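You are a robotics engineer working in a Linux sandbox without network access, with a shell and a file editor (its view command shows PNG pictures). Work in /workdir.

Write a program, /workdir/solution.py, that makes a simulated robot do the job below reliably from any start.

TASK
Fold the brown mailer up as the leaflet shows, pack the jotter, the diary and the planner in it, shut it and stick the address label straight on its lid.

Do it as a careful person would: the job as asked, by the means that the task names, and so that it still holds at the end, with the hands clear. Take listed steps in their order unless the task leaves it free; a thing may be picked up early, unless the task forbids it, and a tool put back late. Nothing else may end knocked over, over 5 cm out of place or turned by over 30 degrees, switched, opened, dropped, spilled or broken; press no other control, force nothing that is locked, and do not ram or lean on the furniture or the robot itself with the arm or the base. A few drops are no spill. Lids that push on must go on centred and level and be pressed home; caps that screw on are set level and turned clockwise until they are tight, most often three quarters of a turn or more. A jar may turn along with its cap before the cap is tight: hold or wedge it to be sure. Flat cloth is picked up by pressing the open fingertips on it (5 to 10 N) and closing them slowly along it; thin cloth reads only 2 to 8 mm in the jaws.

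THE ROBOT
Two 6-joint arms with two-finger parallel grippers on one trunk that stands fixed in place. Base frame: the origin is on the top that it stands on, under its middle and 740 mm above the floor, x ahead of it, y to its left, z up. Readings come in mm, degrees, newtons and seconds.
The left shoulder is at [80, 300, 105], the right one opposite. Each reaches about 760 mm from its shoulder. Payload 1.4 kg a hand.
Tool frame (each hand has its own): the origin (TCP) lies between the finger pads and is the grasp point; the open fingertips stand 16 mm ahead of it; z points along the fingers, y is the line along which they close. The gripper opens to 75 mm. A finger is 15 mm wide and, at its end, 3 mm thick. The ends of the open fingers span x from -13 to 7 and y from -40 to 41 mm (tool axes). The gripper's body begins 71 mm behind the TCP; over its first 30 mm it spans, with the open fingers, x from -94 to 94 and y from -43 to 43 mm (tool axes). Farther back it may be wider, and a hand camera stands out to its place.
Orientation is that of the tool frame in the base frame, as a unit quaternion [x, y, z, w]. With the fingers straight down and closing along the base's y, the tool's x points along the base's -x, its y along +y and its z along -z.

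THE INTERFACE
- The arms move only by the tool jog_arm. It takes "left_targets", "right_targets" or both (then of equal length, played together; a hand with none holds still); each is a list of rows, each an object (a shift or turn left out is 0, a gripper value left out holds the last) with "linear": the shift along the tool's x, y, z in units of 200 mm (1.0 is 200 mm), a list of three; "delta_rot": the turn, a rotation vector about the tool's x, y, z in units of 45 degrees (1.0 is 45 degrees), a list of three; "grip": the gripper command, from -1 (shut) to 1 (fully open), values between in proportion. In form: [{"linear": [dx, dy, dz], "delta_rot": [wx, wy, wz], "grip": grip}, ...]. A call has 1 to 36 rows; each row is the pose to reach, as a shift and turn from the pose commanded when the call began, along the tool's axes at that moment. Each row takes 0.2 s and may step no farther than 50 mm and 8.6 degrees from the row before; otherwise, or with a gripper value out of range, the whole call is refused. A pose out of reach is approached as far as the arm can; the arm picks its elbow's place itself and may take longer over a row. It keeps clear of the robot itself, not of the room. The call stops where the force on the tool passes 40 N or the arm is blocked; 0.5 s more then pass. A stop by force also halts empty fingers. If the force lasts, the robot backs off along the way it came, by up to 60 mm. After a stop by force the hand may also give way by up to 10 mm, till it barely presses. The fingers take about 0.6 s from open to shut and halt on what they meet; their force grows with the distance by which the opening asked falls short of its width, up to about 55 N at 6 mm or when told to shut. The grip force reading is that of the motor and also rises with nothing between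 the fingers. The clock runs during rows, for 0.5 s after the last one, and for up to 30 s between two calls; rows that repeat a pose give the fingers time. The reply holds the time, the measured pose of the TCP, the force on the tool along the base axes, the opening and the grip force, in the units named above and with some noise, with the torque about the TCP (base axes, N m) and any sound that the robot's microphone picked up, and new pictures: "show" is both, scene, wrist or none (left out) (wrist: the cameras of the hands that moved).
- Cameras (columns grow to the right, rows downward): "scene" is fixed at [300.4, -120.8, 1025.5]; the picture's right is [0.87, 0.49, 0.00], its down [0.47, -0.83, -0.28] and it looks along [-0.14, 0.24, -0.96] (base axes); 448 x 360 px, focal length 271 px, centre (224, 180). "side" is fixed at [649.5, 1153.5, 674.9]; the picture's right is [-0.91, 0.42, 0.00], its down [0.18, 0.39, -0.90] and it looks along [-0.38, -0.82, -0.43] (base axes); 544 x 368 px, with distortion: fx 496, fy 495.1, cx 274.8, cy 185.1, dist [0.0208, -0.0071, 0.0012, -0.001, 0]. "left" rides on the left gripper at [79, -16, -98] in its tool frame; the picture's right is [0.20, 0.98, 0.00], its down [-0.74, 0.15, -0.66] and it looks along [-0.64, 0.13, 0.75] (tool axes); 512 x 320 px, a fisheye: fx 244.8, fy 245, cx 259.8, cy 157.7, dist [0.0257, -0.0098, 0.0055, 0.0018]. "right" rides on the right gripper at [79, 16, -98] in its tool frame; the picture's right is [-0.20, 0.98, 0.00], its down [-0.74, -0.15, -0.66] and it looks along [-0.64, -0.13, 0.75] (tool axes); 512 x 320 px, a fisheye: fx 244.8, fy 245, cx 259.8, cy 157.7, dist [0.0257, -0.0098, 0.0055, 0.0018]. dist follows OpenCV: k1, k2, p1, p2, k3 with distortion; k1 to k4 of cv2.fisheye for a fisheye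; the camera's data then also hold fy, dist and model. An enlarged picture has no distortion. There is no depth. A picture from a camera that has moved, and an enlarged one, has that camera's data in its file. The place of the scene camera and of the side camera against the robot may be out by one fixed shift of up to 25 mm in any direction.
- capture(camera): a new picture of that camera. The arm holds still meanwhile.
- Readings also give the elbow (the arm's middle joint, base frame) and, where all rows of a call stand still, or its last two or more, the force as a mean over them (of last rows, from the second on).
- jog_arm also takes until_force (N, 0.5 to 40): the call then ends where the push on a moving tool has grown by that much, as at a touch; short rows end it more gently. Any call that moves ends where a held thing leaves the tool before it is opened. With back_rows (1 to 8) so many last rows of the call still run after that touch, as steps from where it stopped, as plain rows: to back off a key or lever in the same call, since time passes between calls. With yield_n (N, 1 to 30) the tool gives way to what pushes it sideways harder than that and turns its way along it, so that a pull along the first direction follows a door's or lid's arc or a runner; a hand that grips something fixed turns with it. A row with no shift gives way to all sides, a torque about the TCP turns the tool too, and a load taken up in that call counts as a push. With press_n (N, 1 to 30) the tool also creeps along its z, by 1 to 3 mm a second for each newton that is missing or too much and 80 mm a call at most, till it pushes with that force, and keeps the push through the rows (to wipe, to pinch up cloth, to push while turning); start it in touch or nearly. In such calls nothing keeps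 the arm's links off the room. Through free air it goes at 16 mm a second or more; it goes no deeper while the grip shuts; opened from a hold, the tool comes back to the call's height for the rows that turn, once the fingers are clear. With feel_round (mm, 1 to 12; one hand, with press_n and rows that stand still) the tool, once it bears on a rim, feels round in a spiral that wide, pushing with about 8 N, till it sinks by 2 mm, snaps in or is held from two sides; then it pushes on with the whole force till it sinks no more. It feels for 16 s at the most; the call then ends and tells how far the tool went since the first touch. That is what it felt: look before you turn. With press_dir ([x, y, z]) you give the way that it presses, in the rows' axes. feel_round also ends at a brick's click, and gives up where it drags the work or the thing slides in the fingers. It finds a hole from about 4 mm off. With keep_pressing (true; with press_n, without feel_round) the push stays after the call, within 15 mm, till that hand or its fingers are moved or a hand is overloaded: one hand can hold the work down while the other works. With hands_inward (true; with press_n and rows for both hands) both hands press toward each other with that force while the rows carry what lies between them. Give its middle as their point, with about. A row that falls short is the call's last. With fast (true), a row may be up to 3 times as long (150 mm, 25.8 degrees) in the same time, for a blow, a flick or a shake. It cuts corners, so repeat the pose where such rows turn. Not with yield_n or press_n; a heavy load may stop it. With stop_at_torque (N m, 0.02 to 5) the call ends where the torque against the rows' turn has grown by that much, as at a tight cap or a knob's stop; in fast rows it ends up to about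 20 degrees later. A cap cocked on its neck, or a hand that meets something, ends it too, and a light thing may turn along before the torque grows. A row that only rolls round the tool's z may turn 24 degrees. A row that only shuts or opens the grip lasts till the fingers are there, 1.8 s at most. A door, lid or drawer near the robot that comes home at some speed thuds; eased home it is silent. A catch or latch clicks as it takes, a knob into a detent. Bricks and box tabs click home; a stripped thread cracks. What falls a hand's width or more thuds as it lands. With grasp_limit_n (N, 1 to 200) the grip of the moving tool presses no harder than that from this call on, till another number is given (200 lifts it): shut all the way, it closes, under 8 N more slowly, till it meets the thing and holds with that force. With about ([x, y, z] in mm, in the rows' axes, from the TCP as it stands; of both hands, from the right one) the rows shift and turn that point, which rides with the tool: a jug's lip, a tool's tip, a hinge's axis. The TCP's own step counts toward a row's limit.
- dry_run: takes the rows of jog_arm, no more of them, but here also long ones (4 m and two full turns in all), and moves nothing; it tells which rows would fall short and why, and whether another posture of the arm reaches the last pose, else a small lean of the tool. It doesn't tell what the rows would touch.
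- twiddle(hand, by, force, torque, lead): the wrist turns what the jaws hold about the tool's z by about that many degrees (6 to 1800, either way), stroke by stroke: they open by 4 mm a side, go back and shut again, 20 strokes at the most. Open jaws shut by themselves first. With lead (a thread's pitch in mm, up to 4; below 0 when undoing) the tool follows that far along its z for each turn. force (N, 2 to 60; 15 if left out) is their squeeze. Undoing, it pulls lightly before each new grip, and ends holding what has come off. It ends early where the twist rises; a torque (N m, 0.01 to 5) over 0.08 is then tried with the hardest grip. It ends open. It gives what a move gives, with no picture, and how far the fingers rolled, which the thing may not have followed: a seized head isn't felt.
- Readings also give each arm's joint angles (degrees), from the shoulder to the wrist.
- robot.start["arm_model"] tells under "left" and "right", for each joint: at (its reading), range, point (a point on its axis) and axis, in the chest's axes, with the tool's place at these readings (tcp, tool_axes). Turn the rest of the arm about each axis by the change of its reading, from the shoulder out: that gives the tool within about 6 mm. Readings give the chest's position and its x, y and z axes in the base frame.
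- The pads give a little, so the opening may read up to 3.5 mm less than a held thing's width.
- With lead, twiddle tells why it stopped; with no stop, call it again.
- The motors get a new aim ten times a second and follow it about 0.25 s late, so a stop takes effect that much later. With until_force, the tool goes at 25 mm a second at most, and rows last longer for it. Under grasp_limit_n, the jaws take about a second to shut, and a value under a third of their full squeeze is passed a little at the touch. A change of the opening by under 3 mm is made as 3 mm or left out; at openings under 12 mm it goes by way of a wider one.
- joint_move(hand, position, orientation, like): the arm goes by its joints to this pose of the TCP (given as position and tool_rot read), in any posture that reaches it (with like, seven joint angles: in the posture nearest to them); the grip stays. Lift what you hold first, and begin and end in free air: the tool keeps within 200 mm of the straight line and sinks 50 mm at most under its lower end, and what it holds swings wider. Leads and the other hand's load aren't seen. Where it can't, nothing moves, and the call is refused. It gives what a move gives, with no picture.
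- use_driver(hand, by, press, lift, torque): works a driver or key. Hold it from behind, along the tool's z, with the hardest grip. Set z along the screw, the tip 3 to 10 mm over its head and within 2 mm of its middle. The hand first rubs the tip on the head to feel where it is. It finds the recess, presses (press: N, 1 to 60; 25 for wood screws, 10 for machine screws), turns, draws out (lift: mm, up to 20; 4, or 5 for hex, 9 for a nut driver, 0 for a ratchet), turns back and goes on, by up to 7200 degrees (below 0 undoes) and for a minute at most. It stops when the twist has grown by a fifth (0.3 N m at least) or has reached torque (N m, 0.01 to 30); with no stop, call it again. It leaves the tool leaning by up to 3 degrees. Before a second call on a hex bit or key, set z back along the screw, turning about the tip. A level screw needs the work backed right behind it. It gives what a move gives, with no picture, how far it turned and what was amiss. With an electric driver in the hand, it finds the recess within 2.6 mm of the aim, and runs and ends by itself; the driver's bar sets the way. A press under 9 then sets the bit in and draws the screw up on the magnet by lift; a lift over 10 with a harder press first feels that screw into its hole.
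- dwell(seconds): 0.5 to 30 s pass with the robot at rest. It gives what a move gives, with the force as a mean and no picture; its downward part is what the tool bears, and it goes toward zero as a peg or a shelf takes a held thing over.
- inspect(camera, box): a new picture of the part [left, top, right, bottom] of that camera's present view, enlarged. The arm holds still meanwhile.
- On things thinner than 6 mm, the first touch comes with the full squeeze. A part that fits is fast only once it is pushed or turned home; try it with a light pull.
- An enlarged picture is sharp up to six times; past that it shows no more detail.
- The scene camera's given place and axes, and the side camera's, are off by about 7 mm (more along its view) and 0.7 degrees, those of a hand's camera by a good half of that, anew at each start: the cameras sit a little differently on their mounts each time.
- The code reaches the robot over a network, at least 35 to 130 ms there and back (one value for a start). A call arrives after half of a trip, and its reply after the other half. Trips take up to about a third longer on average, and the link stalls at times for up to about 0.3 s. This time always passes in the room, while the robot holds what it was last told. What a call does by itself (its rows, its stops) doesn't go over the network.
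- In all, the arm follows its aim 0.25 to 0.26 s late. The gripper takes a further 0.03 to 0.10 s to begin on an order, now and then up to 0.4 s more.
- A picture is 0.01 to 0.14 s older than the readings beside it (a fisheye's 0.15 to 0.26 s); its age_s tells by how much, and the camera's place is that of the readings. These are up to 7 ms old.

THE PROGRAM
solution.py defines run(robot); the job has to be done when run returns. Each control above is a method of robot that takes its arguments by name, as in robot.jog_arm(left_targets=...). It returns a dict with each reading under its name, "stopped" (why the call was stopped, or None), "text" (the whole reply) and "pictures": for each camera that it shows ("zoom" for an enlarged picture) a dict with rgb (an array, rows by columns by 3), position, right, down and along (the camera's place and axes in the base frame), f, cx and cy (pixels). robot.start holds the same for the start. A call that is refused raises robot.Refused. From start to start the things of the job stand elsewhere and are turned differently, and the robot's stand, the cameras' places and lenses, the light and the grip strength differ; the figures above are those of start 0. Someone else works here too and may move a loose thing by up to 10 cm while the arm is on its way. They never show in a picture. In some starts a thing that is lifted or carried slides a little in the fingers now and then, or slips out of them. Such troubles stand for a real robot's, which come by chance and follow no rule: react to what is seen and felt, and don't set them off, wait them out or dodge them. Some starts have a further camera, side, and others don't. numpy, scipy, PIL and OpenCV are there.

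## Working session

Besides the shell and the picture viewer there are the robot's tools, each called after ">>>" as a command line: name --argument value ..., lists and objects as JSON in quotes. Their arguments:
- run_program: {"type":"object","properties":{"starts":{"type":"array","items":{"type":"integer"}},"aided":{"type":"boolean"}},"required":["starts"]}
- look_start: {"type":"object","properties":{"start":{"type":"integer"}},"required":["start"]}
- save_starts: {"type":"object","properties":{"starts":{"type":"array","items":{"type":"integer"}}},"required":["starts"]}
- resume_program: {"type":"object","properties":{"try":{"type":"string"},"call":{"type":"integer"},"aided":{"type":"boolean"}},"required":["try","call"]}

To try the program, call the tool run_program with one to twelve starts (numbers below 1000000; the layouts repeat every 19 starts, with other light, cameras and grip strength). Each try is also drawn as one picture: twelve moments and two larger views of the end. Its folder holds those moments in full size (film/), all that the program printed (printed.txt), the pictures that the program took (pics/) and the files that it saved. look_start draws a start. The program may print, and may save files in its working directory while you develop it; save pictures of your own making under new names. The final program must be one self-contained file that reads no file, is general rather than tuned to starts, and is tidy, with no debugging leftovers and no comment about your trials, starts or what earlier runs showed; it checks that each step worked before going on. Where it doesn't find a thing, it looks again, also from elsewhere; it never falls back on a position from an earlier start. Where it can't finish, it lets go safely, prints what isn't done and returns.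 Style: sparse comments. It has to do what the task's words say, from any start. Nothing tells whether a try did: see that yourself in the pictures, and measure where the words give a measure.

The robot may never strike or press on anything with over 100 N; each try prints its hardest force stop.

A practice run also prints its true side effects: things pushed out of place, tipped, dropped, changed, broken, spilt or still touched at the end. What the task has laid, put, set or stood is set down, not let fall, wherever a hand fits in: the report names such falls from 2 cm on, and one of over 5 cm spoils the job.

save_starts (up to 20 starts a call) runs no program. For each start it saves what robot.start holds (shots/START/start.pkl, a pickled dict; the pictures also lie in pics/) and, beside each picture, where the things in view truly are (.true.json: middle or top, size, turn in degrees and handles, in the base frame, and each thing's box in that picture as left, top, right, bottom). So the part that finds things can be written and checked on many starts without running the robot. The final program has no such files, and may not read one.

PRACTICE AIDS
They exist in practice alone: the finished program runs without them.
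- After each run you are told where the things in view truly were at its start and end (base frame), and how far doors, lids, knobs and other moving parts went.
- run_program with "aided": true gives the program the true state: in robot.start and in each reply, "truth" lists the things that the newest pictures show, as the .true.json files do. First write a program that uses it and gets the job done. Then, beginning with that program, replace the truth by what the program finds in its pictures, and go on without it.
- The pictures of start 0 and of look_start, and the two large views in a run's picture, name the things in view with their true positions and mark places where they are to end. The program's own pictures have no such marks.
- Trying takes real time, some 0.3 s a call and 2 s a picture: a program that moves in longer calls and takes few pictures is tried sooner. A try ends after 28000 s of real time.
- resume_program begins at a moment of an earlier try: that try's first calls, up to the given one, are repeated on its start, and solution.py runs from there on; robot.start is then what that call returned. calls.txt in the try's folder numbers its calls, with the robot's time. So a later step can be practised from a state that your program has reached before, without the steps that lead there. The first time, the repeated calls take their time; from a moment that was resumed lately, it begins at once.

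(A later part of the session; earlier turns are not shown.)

View /workdir/v/a.png

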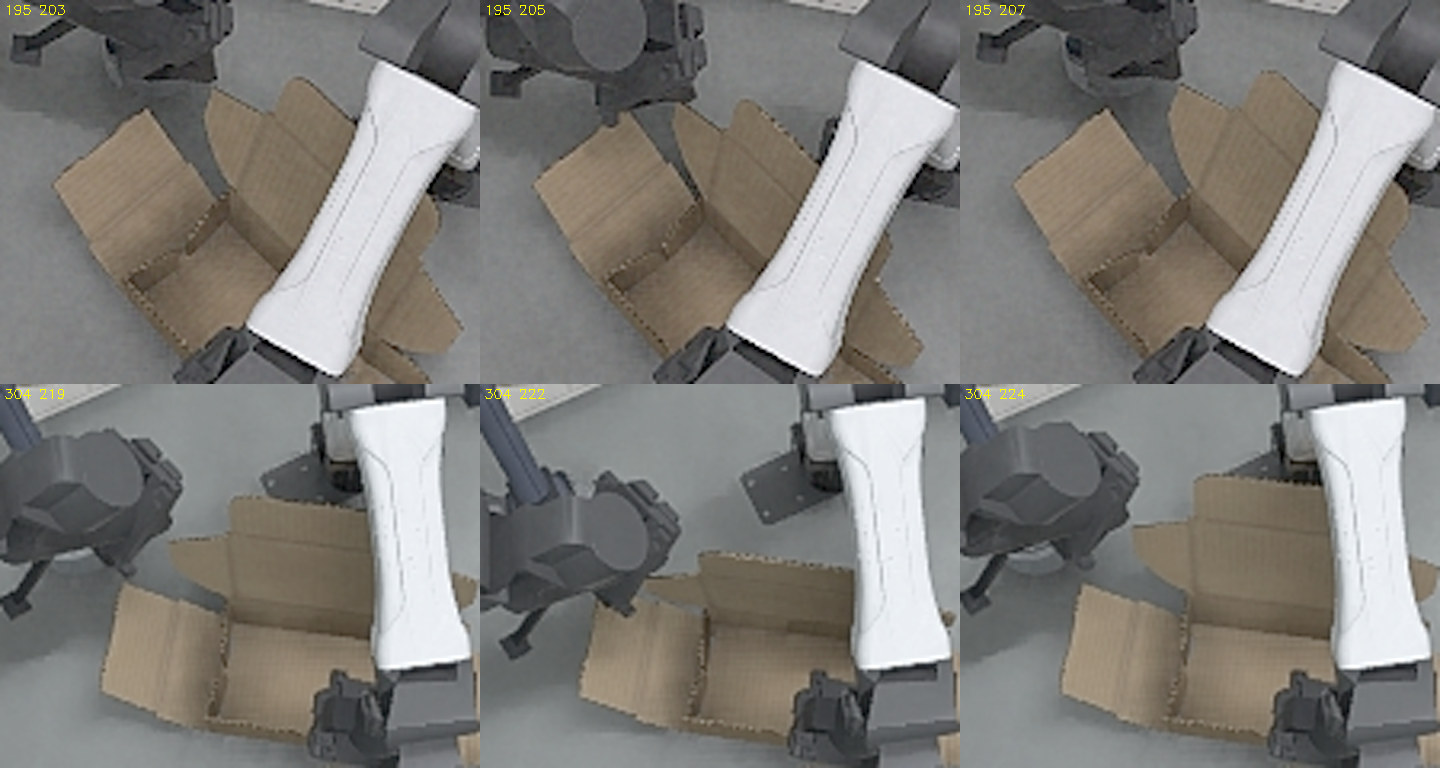

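```bash
cd /workdir && grep -n "right_back" -r src/*.py
```

```text
src/job.py:582:    def right_back(self, fingers, hook=0):
src/job.py:599:            self.right_back(toward(70, 50, 45))
src/job.py:648:            self.right_back(toward(140, 45), 22)
```

```bash
cd /workdir && wc -l src/*.py && cat src/job.py | sed -n 1,420p
```

```text
   233 src/arm.py
   224 src/arm0.py
   107 src/base.py
    59 src/camera.py
    73 src/clear.py
    46 src/dev.py
    38 src/dev1.py
   145 src/dev2.py
   106 src/eyes.py
   178 src/fit.py
  1047 src/job.py
    62 src/kin.py
    86 src/mailer.py
    13 src/main.py
    89 src/match.py
     1 src/model.py
    43 src/oldkin.py
    63 src/solids.py
  2613 total
SIGN = {1: '+', -1: '-'}
LOCKED = {'outer': 90, 'top': 81, 'inner': 98, 'front ear': 90, 'back ear': 90}
SPRUNG = {'outer': 52, 'top': 43, 'inner': 62}
LEFT_REST, RIGHT_REST = pose((470, 540, 190), toward(30, 35)), pose((500, -270, 190), toward(4, 35))
PACKING_PLACE = flat_pose(275, 80, -155)
LABEL_PLACE = flat_pose(0, 0, 180, 65.5)


def panel(M, name, **folds):
    return panel_poses(M, folds)[name]


def level(M):
    return flat_pose(*M[:2, 3], yaw_of(M))


def label_pinch(az, dip, height=0.0):
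    return tip_at((33, -18, height), toward(az, 90 - dip, 90), (-2, 0, 10))


def pinching(G):
    return [shift(G @ pose((0, 0, -33)), (0, 0, 8)), G @ pose((0, 0, -28)), G]


def laying(L, az):
    """The hand above the label's place, down on it, and drawn out from under it."""
    G, ahead = L @ label_pinch(az, 28, 9), L[:3, :3] @ rot(EZ, az) @ EX
    return [shift(G, reach * ahead + (0, 0, up)) for reach, up in ((2, 30), (2, 0), (-28, 3))]


class Job(Rig):
    def __init__(self, robot):
        super().__init__(robot)
        self.M, self.folds, self.creases, self.filled, self.view = None, {}, set(), False, None
        self.edge, self.books, self.drawn, self.clutter, self.label, self.pinch, self.slid = None, {}, [], [], None, None, None
        self.hold, self.held, self.jaws, self.borne = None, None, 60, 0

    def solids(self, low=True, mailer=True):
        """What the arms keep clear of: the post, the leaflet stands, the bench's other things and the work itself."""
        I, edge = np.eye(4), self.edge or 420
        out = [post((0, 0), 30, 1500), post((0, 0), 48, 100), block(pose((-72, 0, 0), rot(EY, -25)), (-400, 0), (-900, 900), -40, 400),
               block(I, (edge - 215 if self.edge else 130, edge - 185), (-900, -338), 0, 205)]
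        if low:
            out += [block(I, (-400, edge), (-900, 900), -40, 0), block(I, (-400, edge), (-900, -170), 0, 35)]
        if self.label is None:
            out.append(block(I, (-400, edge), (390, 900), 0, 80))
        else:
            out.append(block(self.label, (-103, 17), FEEDER[2:], -75, 0))
        out += [block(T, (-27, 27), (-43, 43), 0, 16) for T in self.books.values()] + [post(p, 22, 36) for p in self.clutter]
        if mailer and self.M is not None:
            out += [prism(T, PANELS[name][3], 0, CARD) for name, T in panel_poses(self.M, self.folds).items()]
        return out

    def room(self, arm, path, opening, low=True, mailer=False):
        """How far a path keeps from the joints' limits and from the solids."""
        q, margin = arm.solve(path)
        return min(2 * margin.min(), arm.clearance(q, self.solids(low, mailer), opening, alone=not low).min())

    def rest(self, arm):
        G = LEFT_REST if arm is self.left else RIGHT_REST
        if gap(arm.T, G)[0] > 25:
            arm.travel(G)

    def wait(self, seconds):
        self.call('dwell', seconds=seconds)

    def picture(self, border):
        view = self.eyes.scene(np.vstack([apply(T, CORNERS[name]) for name, T in panel_poses(self.M, self.folds).items()]), border)
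        view.card = card_mask(view, self.M, self.folds, self.filled)
        return view

    def look(self, *free, far=False, tilted=False):
        """Finds the mailer anew, from farther and with the arms out of the way if need be. The creases named may have turned far."""
        loose = {**dict.fromkeys(free, 12), **dict.fromkeys(sorted(self.creases - set(free)), 3)}
        loose, fits = {name: spread for name, spread in loose.items() if name in self.creases}, []

        def fit(wide):
            slack = ((60, 60) if wide else (15, 15)) + ((2, 2, 3) if tilted else (0, 0, 0)) + (15 if wide else 6,)
            view = self.picture(130 if wide else 25)
            return *fit_mailer(view, self.M if tilted else level(self.M), self.folds, slack, loose), view

        for wide in (far, True, True):
            fits.append(fit(wide))
            if fits[-1][0] < 0.2:
                break
            for arm in self.arms if wide else ():
                if not arm.bears:
                    self.rest(arm)
        best = min(fits, key=lambda found: found[0])
        if best[0] > (0.45 if self.left.bears else 0.35):
            raise Trouble('the mailer does not look as it should')
        _, self.M, self.folds, self.view = best
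        if far or best is not fits[0]:
            _, self.M, self.folds, self.view = fit(False)
        if 'lid' in self.creases:
            self.folds['lid'] = np.clip(self.folds['lid'], -13, 3)
        if self.left.bears:
            self.left.goal = shift(self.left.goal, (self.left.T - self.left.goal)[:3, 3] * (1, 1, 0))

    def in_place(self):
        """Whether the mailer still lies where it was seen."""
        view = self.picture(40)
        miss, (less, M, _) = misfit(view, self.M, self.folds), fit_mailer(view, self.M, self.folds, (15, 15, 0, 0, 0, 6), {})
        self.note('in place', miss * 100, less * 100, gap(M, self.M)[0])
        return miss < 0.4 and (miss < less + 0.05 or gap(M, self.M)[0] < 9)

    def approach(self, arm, place, width):
        """Takes the hand to place(), and follows if the mailer is moved meanwhile."""
        for _ in range(4):
            arm.travel(arm.eased(place()), width)
            if self.in_place():
                return
            self.rest(arm)
            self.look(far=True)
        raise Trouble('the mailer does not stay in place')

    def survey(self):
        """Finds the blank, then learns from it how far the arms and cameras are out."""
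        for _ in range(3):
            self.rest(self.left)
            self.find_blank()
            if self.calibrate():
                return
        raise Trouble('the blank is not to be seen')

    def calibrate(self):
        """False if the blank was not seen well, or was moved meanwhile."""
        eyes = self.eyes
        view = eyes.scene(apply(self.M, [(x, y, 0) for x in (-297, 124) for y in (-236, 236)]), 10)
        M = self.M
        scene = refine(view, lambda u: (nudged(view.T, u * SCENE_ERRORS), M, {}), np.zeros(6), (12, 8, 4, 3))[1]
        sights, u = [], np.zeros(43)
        for arm in self.arms:
            for G in eyes.viewpoints(arm, M[:3, 3], 8):
                try:
                    arm.travel(G)
                except Trouble:
                    continue
                seen = eyes.hand(arm)

                def state(v):
                    return nudged(seen.T, v * (15, 15, 15, 4, 4, 4)), M, {}

                edges = refine(seen, state, align(seen, state, 6))[1]
                if edges.good > max(70, 0.7 * edges.expected):
                    sights.append(edges)
            self.rest(arm)
        M, before = self.M, refine(view, lambda u: (view.T, M @ flat_pose(*u * 9), {}), np.zeros(3))[0] * 9
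        view = self.picture(10)
        _, after, _ = fit_mailer(view, M, {}, (15, 15, 0, 0, 0, 6), {})
        self.note('moved', gap(after, M @ flat_pose(*before)), misfit(view, after, {}) * 100)
        if max(gap(after, M @ flat_pose(*before))) > 2.5 or misfit(view, after, {}) > 0.2 or len(sights) < 8:
            return False
        u, self.M = eyes.adjust(M, scene, sights, u)
        for arm in self.arms:
            arm.goal = arm.T
        for e in sights:
            e.view.T = eyes.camera(e.view.arm, e.view.q)
        self.edge = eyes.table_edge([e.view for e in sights])
        self.note('calibration', len(sights), self.edge)
        return True

    def find_blank(self):
        view = self.eyes.scene()
        best = None
        for yaw in (-25, 0, 25):
            def state(u):
                return view.T, flat_pose(*(vec(230, 170, yaw) + u * (80, 80, 20))), {}
            u, edges = refine(view, state, align(view, state, 3, (10, 4)), (6, 4))
            if best is None or edges.good > best[0]:
                best = edges.good, state(u)[1]
        self.M = best[1]

    def spot(self, view, name, near, reach, least):
        return spot_book(view, name, near, reach, least, [T for other, T in self.books.items() if other != name])

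    def find_book(self, name):
        """Looks over the whole bench: from above, then through each hand."""
        def views():
            yield self.eyes.scene([(x, y, 0) for x in (-40, 390) for y in (-520, 160)])
            for arm in self.arms:
                self.rest(arm)
            yield self.eyes.scene()
            yield from self.eyes.peer(self.right, [(self.edge - 60, -380, 0), (200, -200, 0), (70, -130, 0)])
            self.rest(self.right)
            yield from self.eyes.peer(self.left, [(260, 100, 0), (70, 120, 0)])

        for view in views():
            T = self.spot(view, name, flat_pose(170, -90, 0), 440, 0.35)
            self.note('find', name, spot_book.score, self.book_error(name, T))
            if T is not None and -70 < T[0, 3] < self.edge + 20:
                self.books[name] = T
                return
        raise Trouble(f'the {name} is not to be seen')

    def book_grasp(self, name, berth, arms):
        """An arm and its pose across the book, upright and central if that may be. None if no hand fits."""
        T, ways = self.books.pop(name), []
        for arm, az, lean, along in product(arms, (90, -90), (0, 15, -15, 30, -30), (0, 18, -18)):
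            G = T @ tip_at((0, along, 3 + abs(lean) / 10), toward(az, lean))
            room = self.room(arm, [G, arm.eased(shift(G, (0, 0, 60)))], 75, False, self.filled)
            cost = 25 * (lean != 0) + abs(lean) / 3 + abs(along) / 4 + abs(arm.solve(G)[0][5]) / 30 + 45 * (arm is self.left)
            if room > berth:
                ways.append((min(room, 14) * 3 - cost, arm, G))
        self.books[name] = T
        return max(ways, key=lambda way: way[0])[1:] if ways else None

    def draw_out(self, name):
        """Where no fingers fit beside the book, their tips on its cover draw it into the open."""
        T, ways = self.books.pop(name), []
        fixtures, clutter = [post((0, 0), 50, 20)] + self.feet, [post(p, 30, 36) for p in self.clutter + [(0, 0)]]
        if self.filled:
            clutter.append(block(self.M, (-70, 70), (-108, 108), 0, 66))
        for aside in (0, 30, -30, 60, -60, 90, -90):
            way = 80 * rot(EZ, aside) @ unit(vec(200, -60, 0) - T[:3, 3])
            if T[0, 3] + way[0] > self.edge - 25:
                continue
            swept = np.vstack([moved(shift(T, t * way), BOOK_BALLS) for t in (0.5, 0.75, 1)])
            free = min(solid_gaps(fixtures, swept[:len(BOOK_BALLS)]).min(), 3 * solid_gaps(clutter, swept).min())
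            for arm, y, az, (lean, roll) in product(self.arms, (0, -22, 22, -33, 33), range(0, 360, 30), [(0, 0), *product((25, 45), (0, 90, -90))]):
                G = tip_at(apply(T, (0, y, BOOK[2] + 2 + lean / 8)), toward(az, lean, roll))
                path = [arm.eased(shift(G, (0, 0, 30)))] + [shift(G, t * way) for t in np.linspace(0, 1, 5)]
                if arm.solve(path)[1].min() > 1:
                    room = self.room(arm, path, 14, False, self.filled)
                    cost = abs(y) / 8 + abs(aside) / 10 + lean / 3 + 10 * sum(np.all(gap(G, P) < vec(15, 35)) for P in self.drawn)
                    ways.append((min(room, 12) + 2 * min(room - 5, 0) + min(free, 0) - cost, arm, [G, shift(G, way)]))
        self.books[name] = T
        if not ways:
            raise Trouble(f'the {name} is out of reach')
        _, arm, path = max(ways, key=lambda way: way[0])
        self.drawn.append(path[0])
        self.rest(arm.other)
        with suppress(Trouble):
            self.stroke(arm, path, 14, 6)
            self.books[name] = shift(T, 0.8 * (path[1] - path[0])[:3, 3])

    def view_book(self, name):
        was = self.books[name]
        arm = self.right if was[1, 3] < 40 else self.left
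        self.rest(arm.other)
        for view in self.eyes.peer(arm, [was[:3, 3]]):
            T = self.spot(view, name, was, 90, 0.45)
            self.note('view', name, spot_book.score, self.book_error(name, T))
            self.books[name] = was if T is None else T

    def sight_book(self, name, berth):
        """Brings a hand over the book, and makes sure through its camera that the book is still there."""
        doubt, unseen = 0, []
        for _ in range(12):
            if name not in self.books:
                self.find_book(name)
            grasp = self.book_grasp(name, berth + doubt, self.arms)
            if not grasp:
                self.view_book(name)
                if not self.book_grasp(name, berth + doubt, self.arms):
                    self.draw_out(name)
                continue
            arm, G = grasp
            self.rest(arm.other)
            arm.travel(arm.eased(shift(G, (0, 0, 60))), 75)
            was = self.books.pop(name)
            T = self.spot(self.eyes.hand(arm), name, was, 130, 0.55)
            self.note('sight', name, spot_book.score, T is not None and (inv(was) @ T)[:2, 3], self.book_error(name, T))
            if T is None:  # the hand's camera may be dazzled: a place where the book has been found again counts
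                T = next((P for P in unseen if gap(was, P)[0] < 22), None)
                unseen.append(was)
            if T is not None:
                self.books[name] = T @ flat_pose(0, 0, 180 * round(yaw_of(inv(was) @ T) / 180))
                grasp = self.book_grasp(name, berth, [arm])
                if gap(was, T)[0] < 30:
                    if grasp:
                        return grasp
                    doubt += 5
        raise Trouble(f'the {name} is not to be found under the hand')

    def carry_path(self, arm, G, end, height, approach):
        """A low way over the table that keeps its distance and rises to the height; the last stretch comes along the approach, unturned."""
        turn = (arm.solve(end)[0] - arm.solve(G)[0]) @ (arm.kin.sign[0], 0, 0, 0, 0, arm.kin.sign[2])
        turn += wrap(yaw_of(end @ inv(G)) - turn)
        first, last, solids, ways = G[:2, 3], end[:2, 3] - approach, self.solids() + [post(p, 22, 90) for p in self.clutter], []
        for via in [(first + last) / 2] + [vec(x, y) for x in (140, 190, 240, 290) for y in range(-330, 151, 80)]:
            legs = np.linalg.norm(via - first), np.linalg.norm(last - via)
            path = [arm.eased(pose((*p, 19 + np.interp(np.linalg.norm(p - end[:2, 3]), (200, 300), (height, 45))), rot(EZ, turn * t) @ G[:3, :3]))
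                    for p, t in ((first, 0), (via, legs[0] / (sum(legs) + 1)), (last, 1), (end[:2, 3], 1))]
            q, margin = arm.solve(stepped(path[:3], 25, 12))
            room = np.minimum(arm.clearance(q, solids, BOOK[0]), 25)
            ways.append((min(margin.min(), 3) * 50 + room.min() * 20 + room.mean() * 10 - sum(legs), path))
        return max(ways, key=lambda way: way[0])[1]

    def carry_book(self, name, arm, G, target, height, approach=(0, 0), ready=lambda: True):
        """False if the book was missed, lost on the way, or brought back."""
        hold = inv(self.books.pop(name)) @ G
        end = max((target @ flat_pose(0, 0, a) @ hold for a in (0, 180)),
                  key=lambda P: min(self.room(arm, [P, arm.eased(shift(P, (0, 0, height)))], 60, False), 14) - abs(arm.solve(P)[0][5]) / 30)
        arm.travel(arm.eased(shift(G, (0, 0, 45))))
        path = [G]
        try:
            arm.line(G, step=6)
            if arm.T[2, 3] < G[2, 3] + 6 and abs(arm.grip(0) - BOOK[0]) < 5:
                arm.load, arm.bears = moved(inv(hold), BOOK_BALLS), True
                path += stepped([G, *self.carry_path(arm, G, end, height, approach)], 15, 6)
                arm.follow(path[1:], hold=1)
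                arm.settle()
                if not ready():
                    raise Trouble('the place has moved')
                arm.line(end, step=7)
                if arm.opening > 45:
                    self.books[name] = target
        except Trouble:
            if arm.bears and arm.opening > 45:
                arm.back_along(path)
        arm.load, arm.bears = arm.load[:0], False
        arm.grip(60 if name in self.books else min(75, arm.opening + 15))
        arm.line(arm.eased(shift(arm.goal, (0, 0, max(0, height + 19 - arm.goal[2, 3])))))
        return name in self.books

    def park(self, name):
        """Lays the book aside, at the right; the left hand passes on what only it can reach."""
        spot = flat_pose(self.edge - 48, -226 - 96 * list(COVERS).index(name), 0)
        for berth in (9, 9, 15, 15, 15, 15):
            arm, G = self.sight_book(name, berth)
            if self.carry_book(name, arm, G, spot if arm is self.right else flat_pose(210, -50, 45), 45) and arm is self.right:
                return
        raise Trouble(f'the {name} cannot be moved')

    def find_clutter(self):
        """Something small and dark may stand where the books are carried."""
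        middle = flat_pose(self.edge - 150, -275, 0, 17)

        def views():
            self.right.travel(pose((290, 30, 170), toward(55, 25)))
            yield self.eyes.scene([middle[:3, 3]], 150, 15)
            yield from self.eyes.peer(self.right, [middle[:3, 3]])

        for view in views():
            dark, T = match(view, -view.light, middle, (-12, 12, -12, 12), [(-36, 36, -36, 36)], 90, [0], 3, 9)
            self.note('clutter', dark, T is not None and T[:2, 3], self.thing('spare roller') and apply(self.gauge, self.thing('spare roller')['centre']))
            if dark > 0.5:
                return self.clutter.append(T[:3, 3])

    def clear_table(self):
        for name in COVERS:
            self.find_book(name)
        self.find_clutter()
        for name in sorted(COVERS, key=lambda name: -self.books[name][0, 3]):
            self.park(name)
        self.rest(self.right)

    def stroke(self, arm, path, width, force):
        """Moves the fingertips along the table, pressing."""
        arm.travel(arm.eased(shift(path[0], (0, 0, 30))), width)
        try:
            arm.line(path[0], step=10)
            arm.follow([path[0]] * 5 + stepped(path, 8, 3), hold=2, press_n=force, press_dir=(-path[0][2, :3]).tolist())
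            away = vec(0, 0, 35)
        except Trouble:
            away = (path[0] - arm.T)[:3, 3] / 2 + (0, 0, 35)
        arm.told, arm.goal = arm.shown, arm.T
        arm.line(arm.eased(shift(arm.T, away)))

    def slide_blank(self):
        """Turns the flat blank by its edge and draws it forward until the front wall juts over the table's edge."""
        for _ in range(20):
            self.look(far=True)
            M, turn = self.M, wrap(-22 - yaw_of(self.M))
            side = -np.sign(turn)
            if abs(turn) > 5:
                way = vec(self.edge - 25 - apply(M, (68, -205, 0))[0], 150 - M[1, 3], 0)
            else:
                way = vec(self.edge + 34, 37, 0) - apply(M, (124, -72, 0))
            if abs(turn) > 5 and -15 < way[0] < 60 and abs(way[1]) < 80:
                path, turn = [pose(apply(M, (side * 68, -205, 17)), toward(60, 0))], np.clip(turn, -24, 24)
                for t in np.linspace(0, 1, 8):
                    path.append(shift(path[-1], -side * (16 + abs(turn) / 0.18) / 8 * rot(EZ, t * turn) @ M[:3, 0]))
                self.rest(self.left)
                self.stroke(self.right, path, 0, 2)
                self.rest(self.right)
            elif abs(way[0]) > 5 or abs(way[1]) > 20:
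                way[1] *= abs(way[1]) > 12
                far = np.linalg.norm(way)
                way *= (min(1.15 * far, 120) + min(19, 10 + far)) / far
                spots = [pose(apply(M, (x, y, CARD + 17)), toward(0, 0, roll)) for y in (0, -35, -70) for x in (-15, 20) for roll in (90, -90)]
                G = max(spots, key=lambda G: min(self.room(self.left, [G, shift(G, way)], 75, False), 15))
                self.stroke(self.left, [G, shift(G, way)], 75, 11)
            else:
                return self.rest(self.left)
        raise Trouble('the blank does not follow the fingers')

    def raise_front(self):
        arm, hold = self.right, pose((112, -72, CARD / 2), aim(rot(EZ, 133) @ EX, y=EZ))

        def at(a):
            return shift(panel(self.M, 'front', front=a) @ hold, (0, 0, min(4, a / 15)))

        for _ in range(3):
            self.slide_blank()
            first = max(25, round(self.folds.get('front', 0)))
            arm.travel(at(first) @ pose((0, 0, -45)), 75)
            if self.in_place():
                arm.line(at(first), step=10)
                if arm.grip(0) > 1:
                    arm.follow([at(a) for a in range(first + 5, 121, 5)], hold=15)
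                    arm.follow([at(a) for a in range(115, 69, -5)])
                    self.folds['front'] = 63
                    self.creases |= {'front', 'front ear+', 'front ear-'}
                arm.grip(50)
                arm.withdraw()
            self.rest(arm)
            self.look('front')
            if self.folds.get('front', 0) > 45:
                return
        raise Trouble('the front wall does not stay up')

    def take_front(self, y, lean, angle):
        """The left hand takes the front wall from above; self.held is its pose on that wall."""
        arm, self.hold = self.left, (y, lean, angle)
        if arm.bears:
            self.let_go()
            self.look()
```

```bash
cd /workdir && cat src/job.py | sed -n 420,730p
```

```text
            self.look()
        self.held = pose((104, y, CARD / 2), aim(rot(EZ, 180 + np.sign(y) * lean) @ EX, x=np.sign(y) * EY))

        def slack():
            return (self.holder_pose(self.M) - self.holder_pose(self.M, angle))[:3, 3] * (1, 1, 0)

        def grasp():
            return shift(self.holder_pose(self.M, angle), slack())

        for _ in range(3):
            self.M = level(self.M)
            self.approach(arm, lambda: grasp() @ pose((0, 0, -55)), self.jaws)
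            with suppress(Trouble):
                arm.line(grasp(), step=10)
                if 1 < arm.grip(0) < 8:
                    self.M, self.folds['front'], self.borne, arm.bears = shift(self.M, slack()), angle, 0, True
                    return
            self.let_go()
            self.rest(arm)
            self.look('front')
        raise Trouble('the front wall is not between the fingers')

    def holder_pose(self, M, angle=None):
        return panel(M, 'front', front=self.folds['front'] if angle is None else angle) @ self.held

    def move_box(self, *goals, lift=2):
        """Moves the box by its front wall, and takes that again if it slips."""
        arm = self.left
        for _ in range(3):
            if not arm.bears:
                self.take_front(*self.hold)
            path, hand = stepped([self.M, *goals], 10, 4), inv(self.M) @ shift(arm.goal, (0, 0, self.borne))
            try:
                arm.follow([shift(M @ hand, (0, 0, lift)) for M in path] + [path[-1] @ hand], hold=1)
                self.M, self.borne = goals[-1], 0
                return
            except Trouble:
                if arm.opening > 1:
                    raise
            self.M = level(arm.T @ inv(hand))
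            self.let_go()
            self.look(far=True)
            goals = path[nearest(path, self.M):]
        raise Trouble('the box keeps slipping')

    def let_go(self):
        self.left.bears = False
        self.left.grip(self.jaws - 8)
        self.left.withdraw(55)

    def set_front(self):
        self.take_front(45, 12, 80)
        self.move_box(flat_pose(352, 138, 0))
        self.left.follow([shift(self.holder_pose(self.M, a), (0, 0, 2)) for a in range(85, 156, 5)])
        self.wait(25)
        self.left.follow([self.holder_pose(self.M, a) for a in range(150, 89, -5)])
        self.folds.update({'front': 90, 'front ear+': -14, 'front ear-': -14})

    def pinch_panel(self, arm, place, width, run, *free, **how):
        for _ in range(3):
            self.look(*free, **how)
            with suppress(Trouble):
                arm.travel(place() @ pose((0, 0, -run)), width)
                arm.line(place(), step=10)
                if arm.grip(0) > 1:
                    return
                arm.grip(width)
                arm.withdraw(run)
            self.rest(arm)
            width = 70
        raise Trouble('the card is not between the fingers')

    def raise_back(self):
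        arm, M = self.right, self.M
        self.move_box(M @ hinge(vec(0, 236, 0), -EX, 20), lift=0)
        self.M, self.folds['front'] = shift(self.M @ hinge(vec(59, 0, 0), EY, -6), (0, 0, -4)), 84
        hold = pose((-103, -133, CARD / 2), aim(rot(EZ, 67) @ EX, x=EX))
        self.pinch_panel(arm, lambda: panel(self.M, 'back ear-', **self.folds) @ hold, 55, 32, tilted=True)
        self.let_go()
        self.left.travel(pose((220, 720, 230), toward(70, 35)))

        def box(t, pitch):
            return M @ flat_pose(-72 * t, -6 - 12 * t, -12 * t) @ hinge(vec(59, 0, 0), EY, pitch)

        def at(a, t, pitch):
            return panel(box(t, pitch), 'back ear-', **{'back': a, 'back ear-': np.interp(a, (122, 165), (0, -36))}) @ hold

        arm.line(at(0, 0, 34), step=8, turn=4)
        arm.follow([at(a, min(1, a / 70), np.interp(a, (0, 90), (34, 22))) for a in range(5, 166, 4)], hold=3)
        self.wait(30)
        arm.follow([at(a, 1, np.interp(a, (90, 120), (6, 22))) for a in range(160, 89, -5)], hold=1)
        arm.grip(40)
        arm.withdraw()
        self.M = M @ flat_pose(-80, -13, -6)
        self.folds.update(front=87, back=85, lid=-6)
        self.creases |= {'back', 'lid', 'back ear-', 'back ear+'}
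        self.rest(arm)
        self.look('back', 'lid', 'front')
        if min(self.folds['back'], self.folds['front']) < 70:
            raise Trouble('the front and back walls do not stay up')
        self.folds.update(back=84, lid=self.folds['lid'] + self.folds['back'] - 84)
        self.creases.remove('back')

    def hold_for(self, s):
        self.rest(self.right)
        self.take_front(*(78, 22, 86) if s < 0 else (-68, 22, 89))
        if s < 0:
            self.move_box(flat_pose(275, 145, 5))
        else:
            tip = hinge(vec(0, -100, 0), EX, 4)
            self.move_box(self.M @ tip, flat_pose(290, 110, -100) @ tip, flat_pose(305, 110, -150) @ tip,
                          flat_pose(275, 160, 168) @ tip, flat_pose(275, 160, 168))
        self.bear_down()
        self.look()

    def bear_down(self):
        arm, self.borne = self.left, 2
        arm.goal = shift(arm.goal, (0, 0, max(0, arm.T[2, 3] - arm.goal[2, 3])))
        arm.settle()
        arm.line(shift(arm.goal, (0, 0, -self.borne)))

    def regrip(self, angle):
        """The wall turns a little between the pads whenever they bear the box."""
        self.left.grip(30)
        self.look('front', 'outer-', 'outer+')
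        self.M, self.folds['front'], self.borne = level(self.M), angle, 0
        self.left.line(self.holder_pose(self.M))
        self.left.settle()
        self.left.grip(0)
        self.bear_down()

    def fold_ear(self, s, end):
        arm, name = self.right, f'{end} ear{SIGN[s]}'
        x, first, last = (-99, vec(80, 60, 70), vec(135, 50, 20)) if end == 'back' else (95, vec(95, 45, 0), vec(62, 50, -12))
        wall = self.folds[end]

        def at(a):
            az, lean, roll = first + (last - first) * max(a, 0) / 165
            folds = {name: a, end: np.interp(a, (90, 160), (wall, min(wall, 68) if end == 'back' and s < 0 else wall - 2))}
            p = apply(panel(self.M, name, **folds), (x, s * 136, -4))
            return tip_at(p, self.M[:3, :3] @ toward(-s * az, lean, -s * roll))

        if not self.left.bears:
            self.hold_for(s)
        arm.travel(at(-30) @ pose((0, 0, -50)), 0)
        arm.line(at(-30), step=10)
        if arm.lag > 9:
            raise Trouble('the finger does not get behind an ear')
        arm.follow([at(a) for a in range(-22, 169, 10)])
        followed = arm.lag < 18
        self.wait(20 if followed else 0.5)
        arm.follow([at(a) for a in range(155, 49, -15)])
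        arm.withdraw(70)
        if followed:
            self.folds.update({name: 97, end: min(wall, 68) if end == 'back' and s < 0 else wall})
            self.look()
        folded, straight = (misfit(self.view, self.M, {**self.folds, name: a}) for a in (92, -8))
        self.note('ear', 1000 * (straight - folded))
        if not followed or straight < folded - 0.005:
            self.folds[name] = -8
            raise Trouble('an ear does not fold in')

    def right_back(self, fingers, hook=0):
        """The back wall sags outward, and its ear then jams the side wall: a push on the wing sets it upright again."""
        arm = self.right

        def at(a, off):
            return tip_at(apply(panel(self.M, 'back', back=a), (-190 - hook / 2, -122, -off - hook)), self.M[:3, :3] @ fingers)

        start = at(self.folds['back'] - 8, 9)
        arm.travel(start @ pose((0, 0, -45)), 0)
        arm.line(start, at(80, 3), at(97, 3), step=10, hold=3)
        arm.line(at(76, 9), at(76, 9) @ pose((0, 0, -45)))
        self.folds['back'] = 85

    def set_for_roll(self, s):
        if s < 0:
            self.move_box(flat_pose(275, 145, 5))
            self.look()
            self.right_back(toward(70, 50, 45))
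            self.rest(self.right)
        self.move_box(flat_pose(265, 155, -35) if s < 0 else flat_pose(275, 150, 170))
        self.regrip(90)

    def raise_flap(self, s):
        """The left hand tips the box so that the right fingers get under the side flap and lift it."""
        arm, name, M = self.right, 'outer' + SIGN[s], flat_pose(275, 145, 5) if s < 0 else flat_pose(275, 160, 182)

        def at(u, z, lean):
            past_wing = np.interp(z, (60, 95), (0, 10 if s > 0 else 0))
            return M @ tip_at((past_wing, s * (98 + u), z), rot(EX, -s * lean) @ rot(EY, 2 * past_wing) @ aim(-EZ, x=s * EX))

        arc = [at(105 * math.cos(a), 105 * math.sin(a), 60 - 6 * a) for a in np.radians(range(23, 96, 6))]
        self.creases.add(name)
        for more in (0, 3, 6):
            self.move_box(M, M @ hinge(vec(0, -s * (236 if s < 0 else 100), 0), s * EX, more + (11 if s < 0 else 14)))
            arm.travel(at(170, 60, 58), 0)
            arm.line(at(165, 36, 58), at(100, 34, 58), step=10)
            self.move_box(M, lift=0)
            arm.follow(arc, hold=15)
            arm.follow(arc[:1:-2] + [at(125, 80, 58)])
            self.folds[name] = 46
            self.rest(arm)
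            self.look(name)
            self.note('flap', misfit(self.view, self.M, self.folds) * 100, misfit(self.view, self.M, {**self.folds, name: 3}) * 100)
            if self.folds[name] > 20 and misfit(self.view, self.M, self.folds) < misfit(self.view, self.M, {**self.folds, name: 3}):
                return
            self.folds[name] = 3
            self.regrip(self.folds['front'])
        raise Trouble('the side flap does not stay up')

    def roll_side(self, s):
        self.look()
        arm, M, tag = self.right, level(self.M), SIGN[s]
        begun, outward = 'inner' + tag in self.creases, 65 * s * M[:3, 1]

        def at(u, z, lean, width):
            R = rot(EX, -s * lean) @ rot(EY, np.interp(lean, (15, 58), (19, 30))) @ aim(-EZ, x=EX)
            return M @ tip_at((6, s * (98 + u), z), R, (-2, -s * np.sign(R[1, 1]) * width / 2, 16))

        def rolled(phi):
            c, n = math.cos(math.radians(phi)), math.sin(math.radians(phi))
            inner = vec(-6.5 * phi / 180, 66.8) + np.interp(phi, (40, 150), (30, 44)) * vec(-n, c) + 1.5 * vec(c, n)
            span = inner - vec(1.5, np.interp(phi, (45, 90, 135, 180), (45, 42, 33, 22.8)))
            width = float(np.linalg.norm(span))
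            return at(*inner, min(58, heading(span * (-1, 1))), width), width

        if s < 0:
            self.right_back(toward(140, 45), 22)
        if begun:
            G, width = rolled(60)
            arm.travel(shift(G, outward), width)
            arm.line(G, step=6)
        else:
            arc = [at(105 * math.cos(a), 105 * math.sin(a), 58 - 5 * a, 0) for a in np.radians(range(35, 96, 6))]
            widths = [10, 20, 30, 40, 50, 52, 52]
            arm.travel(arc[0], 0)
            arm.follow(arc, hold=1)
            arm.follow([at(-9, 104 - w / 8, 50 + w / 8, w) for w in widths], widths)
        self.heard = ''
        for first, squeeze in ((60 if begun else 20, 12), (165, 12), (145, 10), (110, 16)):
            with suppress(Trouble):
                arm.follow(*zip(*map(rolled, range(first, 181, 5))), grasp_limit_n=200)
                arm.grip(0)
                arm.grip(0, grasp_limit_n=squeeze, hold=3)
                arm.line(shift(arm.goal, (0, 0, -18)), step=2, hold=1)
            arm.grip(20, grasp_limit_n=200)
            if self.heard.count('click') > 1:
                break
        else:
            self.folds.update({name + tag: angle for name, angle in SPRUNG.items()})
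            self.creases |= {name + tag for name in SPRUNG}
            arm.follow(*zip(*map(rolled, range(170, 59, -10))))
            arm.line(shift(arm.goal, outward), step=8)
            raise Trouble('the tabs of a side wall do not click home')
        self.folds.update({name + tag: angle for name, angle in LOCKED.items()}, front=89, back=88 if s < 0 else 90)
        self.creases -= {name + tag for name in LOCKED} | ({'front'} if s > 0 else set())
        arm.line(shift(arm.goal, (0, 0, 88)))
        self.let_go()
        self.rest(arm)
        self.look('lid')

    def set_for_packing(self):
        self.jaws, self.filled = 29, True
        self.take_front(-70, 15, 89)
        self.move_box(PACKING_PLACE)
        self.let_go()
        self.rest(self.left)

    def centre_book(self, P, lie):
        """A book at the end of the box would tip the next one, and lie in the way of a wing."""
        arm, up = self.right, vec(0, 0, 85)
        hold = max((tip_at((0, 0, 6), toward(az, 0)) for az in (90, -90)), key=lambda hold: arm.solve(P @ hold)[1])
        hold = hold @ pose((max(0, -12 - lie[:3, 3] @ hold[:3, 0]), 0, 0))  # the fingers' broad side keeps off the wall
        G, end = P @ lie @ hold, P @ hold
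        arm.travel(arm.eased(shift(G, up + 55 * P[:3, 0])), 66)
        with suppress(Trouble):
            arm.line(arm.eased(shift(G, up)), G, step=7)
            if arm.T[2, 3] < G[2, 3] + 6 and abs(arm.grip(0) - BOOK[0]) < 5:
                arm.line(shift(G, (0, 0, 3)), shift(end, (0, 0, 3)), end, step=5, hold=1)
        arm.grip(60)
        arm.line(arm.eased(shift(arm.goal, up)))

    def pack(self, name, layer):
        def place():
            self.rest(self.right)
            self.look('lid')
            if np.any(gap(self.M, PACKING_PLACE) > vec(25, 15)):
                self.set_for_packing()
                self.look('lid')
            return level(self.M) @ flat_pose(3, 0, 0, CARD + BOOK[2] * layer + 1)

        P, nudges = place(), 2
        for _ in range(9):
            if name not in self.books:
                self.find_book(name)
            lie = inv(P) @ self.books[name]
            if np.all(np.abs(apply(lie, BOOK_BALLS[:, :3]))[:, :2] < (50, 90)):
                del self.books[name]
                if abs(lie[1, 3]) < 18 or not nudges:
                    return
                self.centre_book(P, flat_pose(*lie[:2, 3], wrap(2 * yaw_of(lie)) / 2))
                felt, nudges = True, nudges - 1
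            else:
                arm, G = self.sight_book(name, 5)
                if arm is self.left or G[2, 2] > -0.99:
                    self.park(name)
                    continue
                felt = self.carry_book(name, arm, G, P, 85, -55 * P[:2, 0], self.in_place)
            P = place()
            T = self.spot(self.eyes.scene([P[:3, 3]], 250), name, P, 60, 0.6 if felt else 0.45)
```

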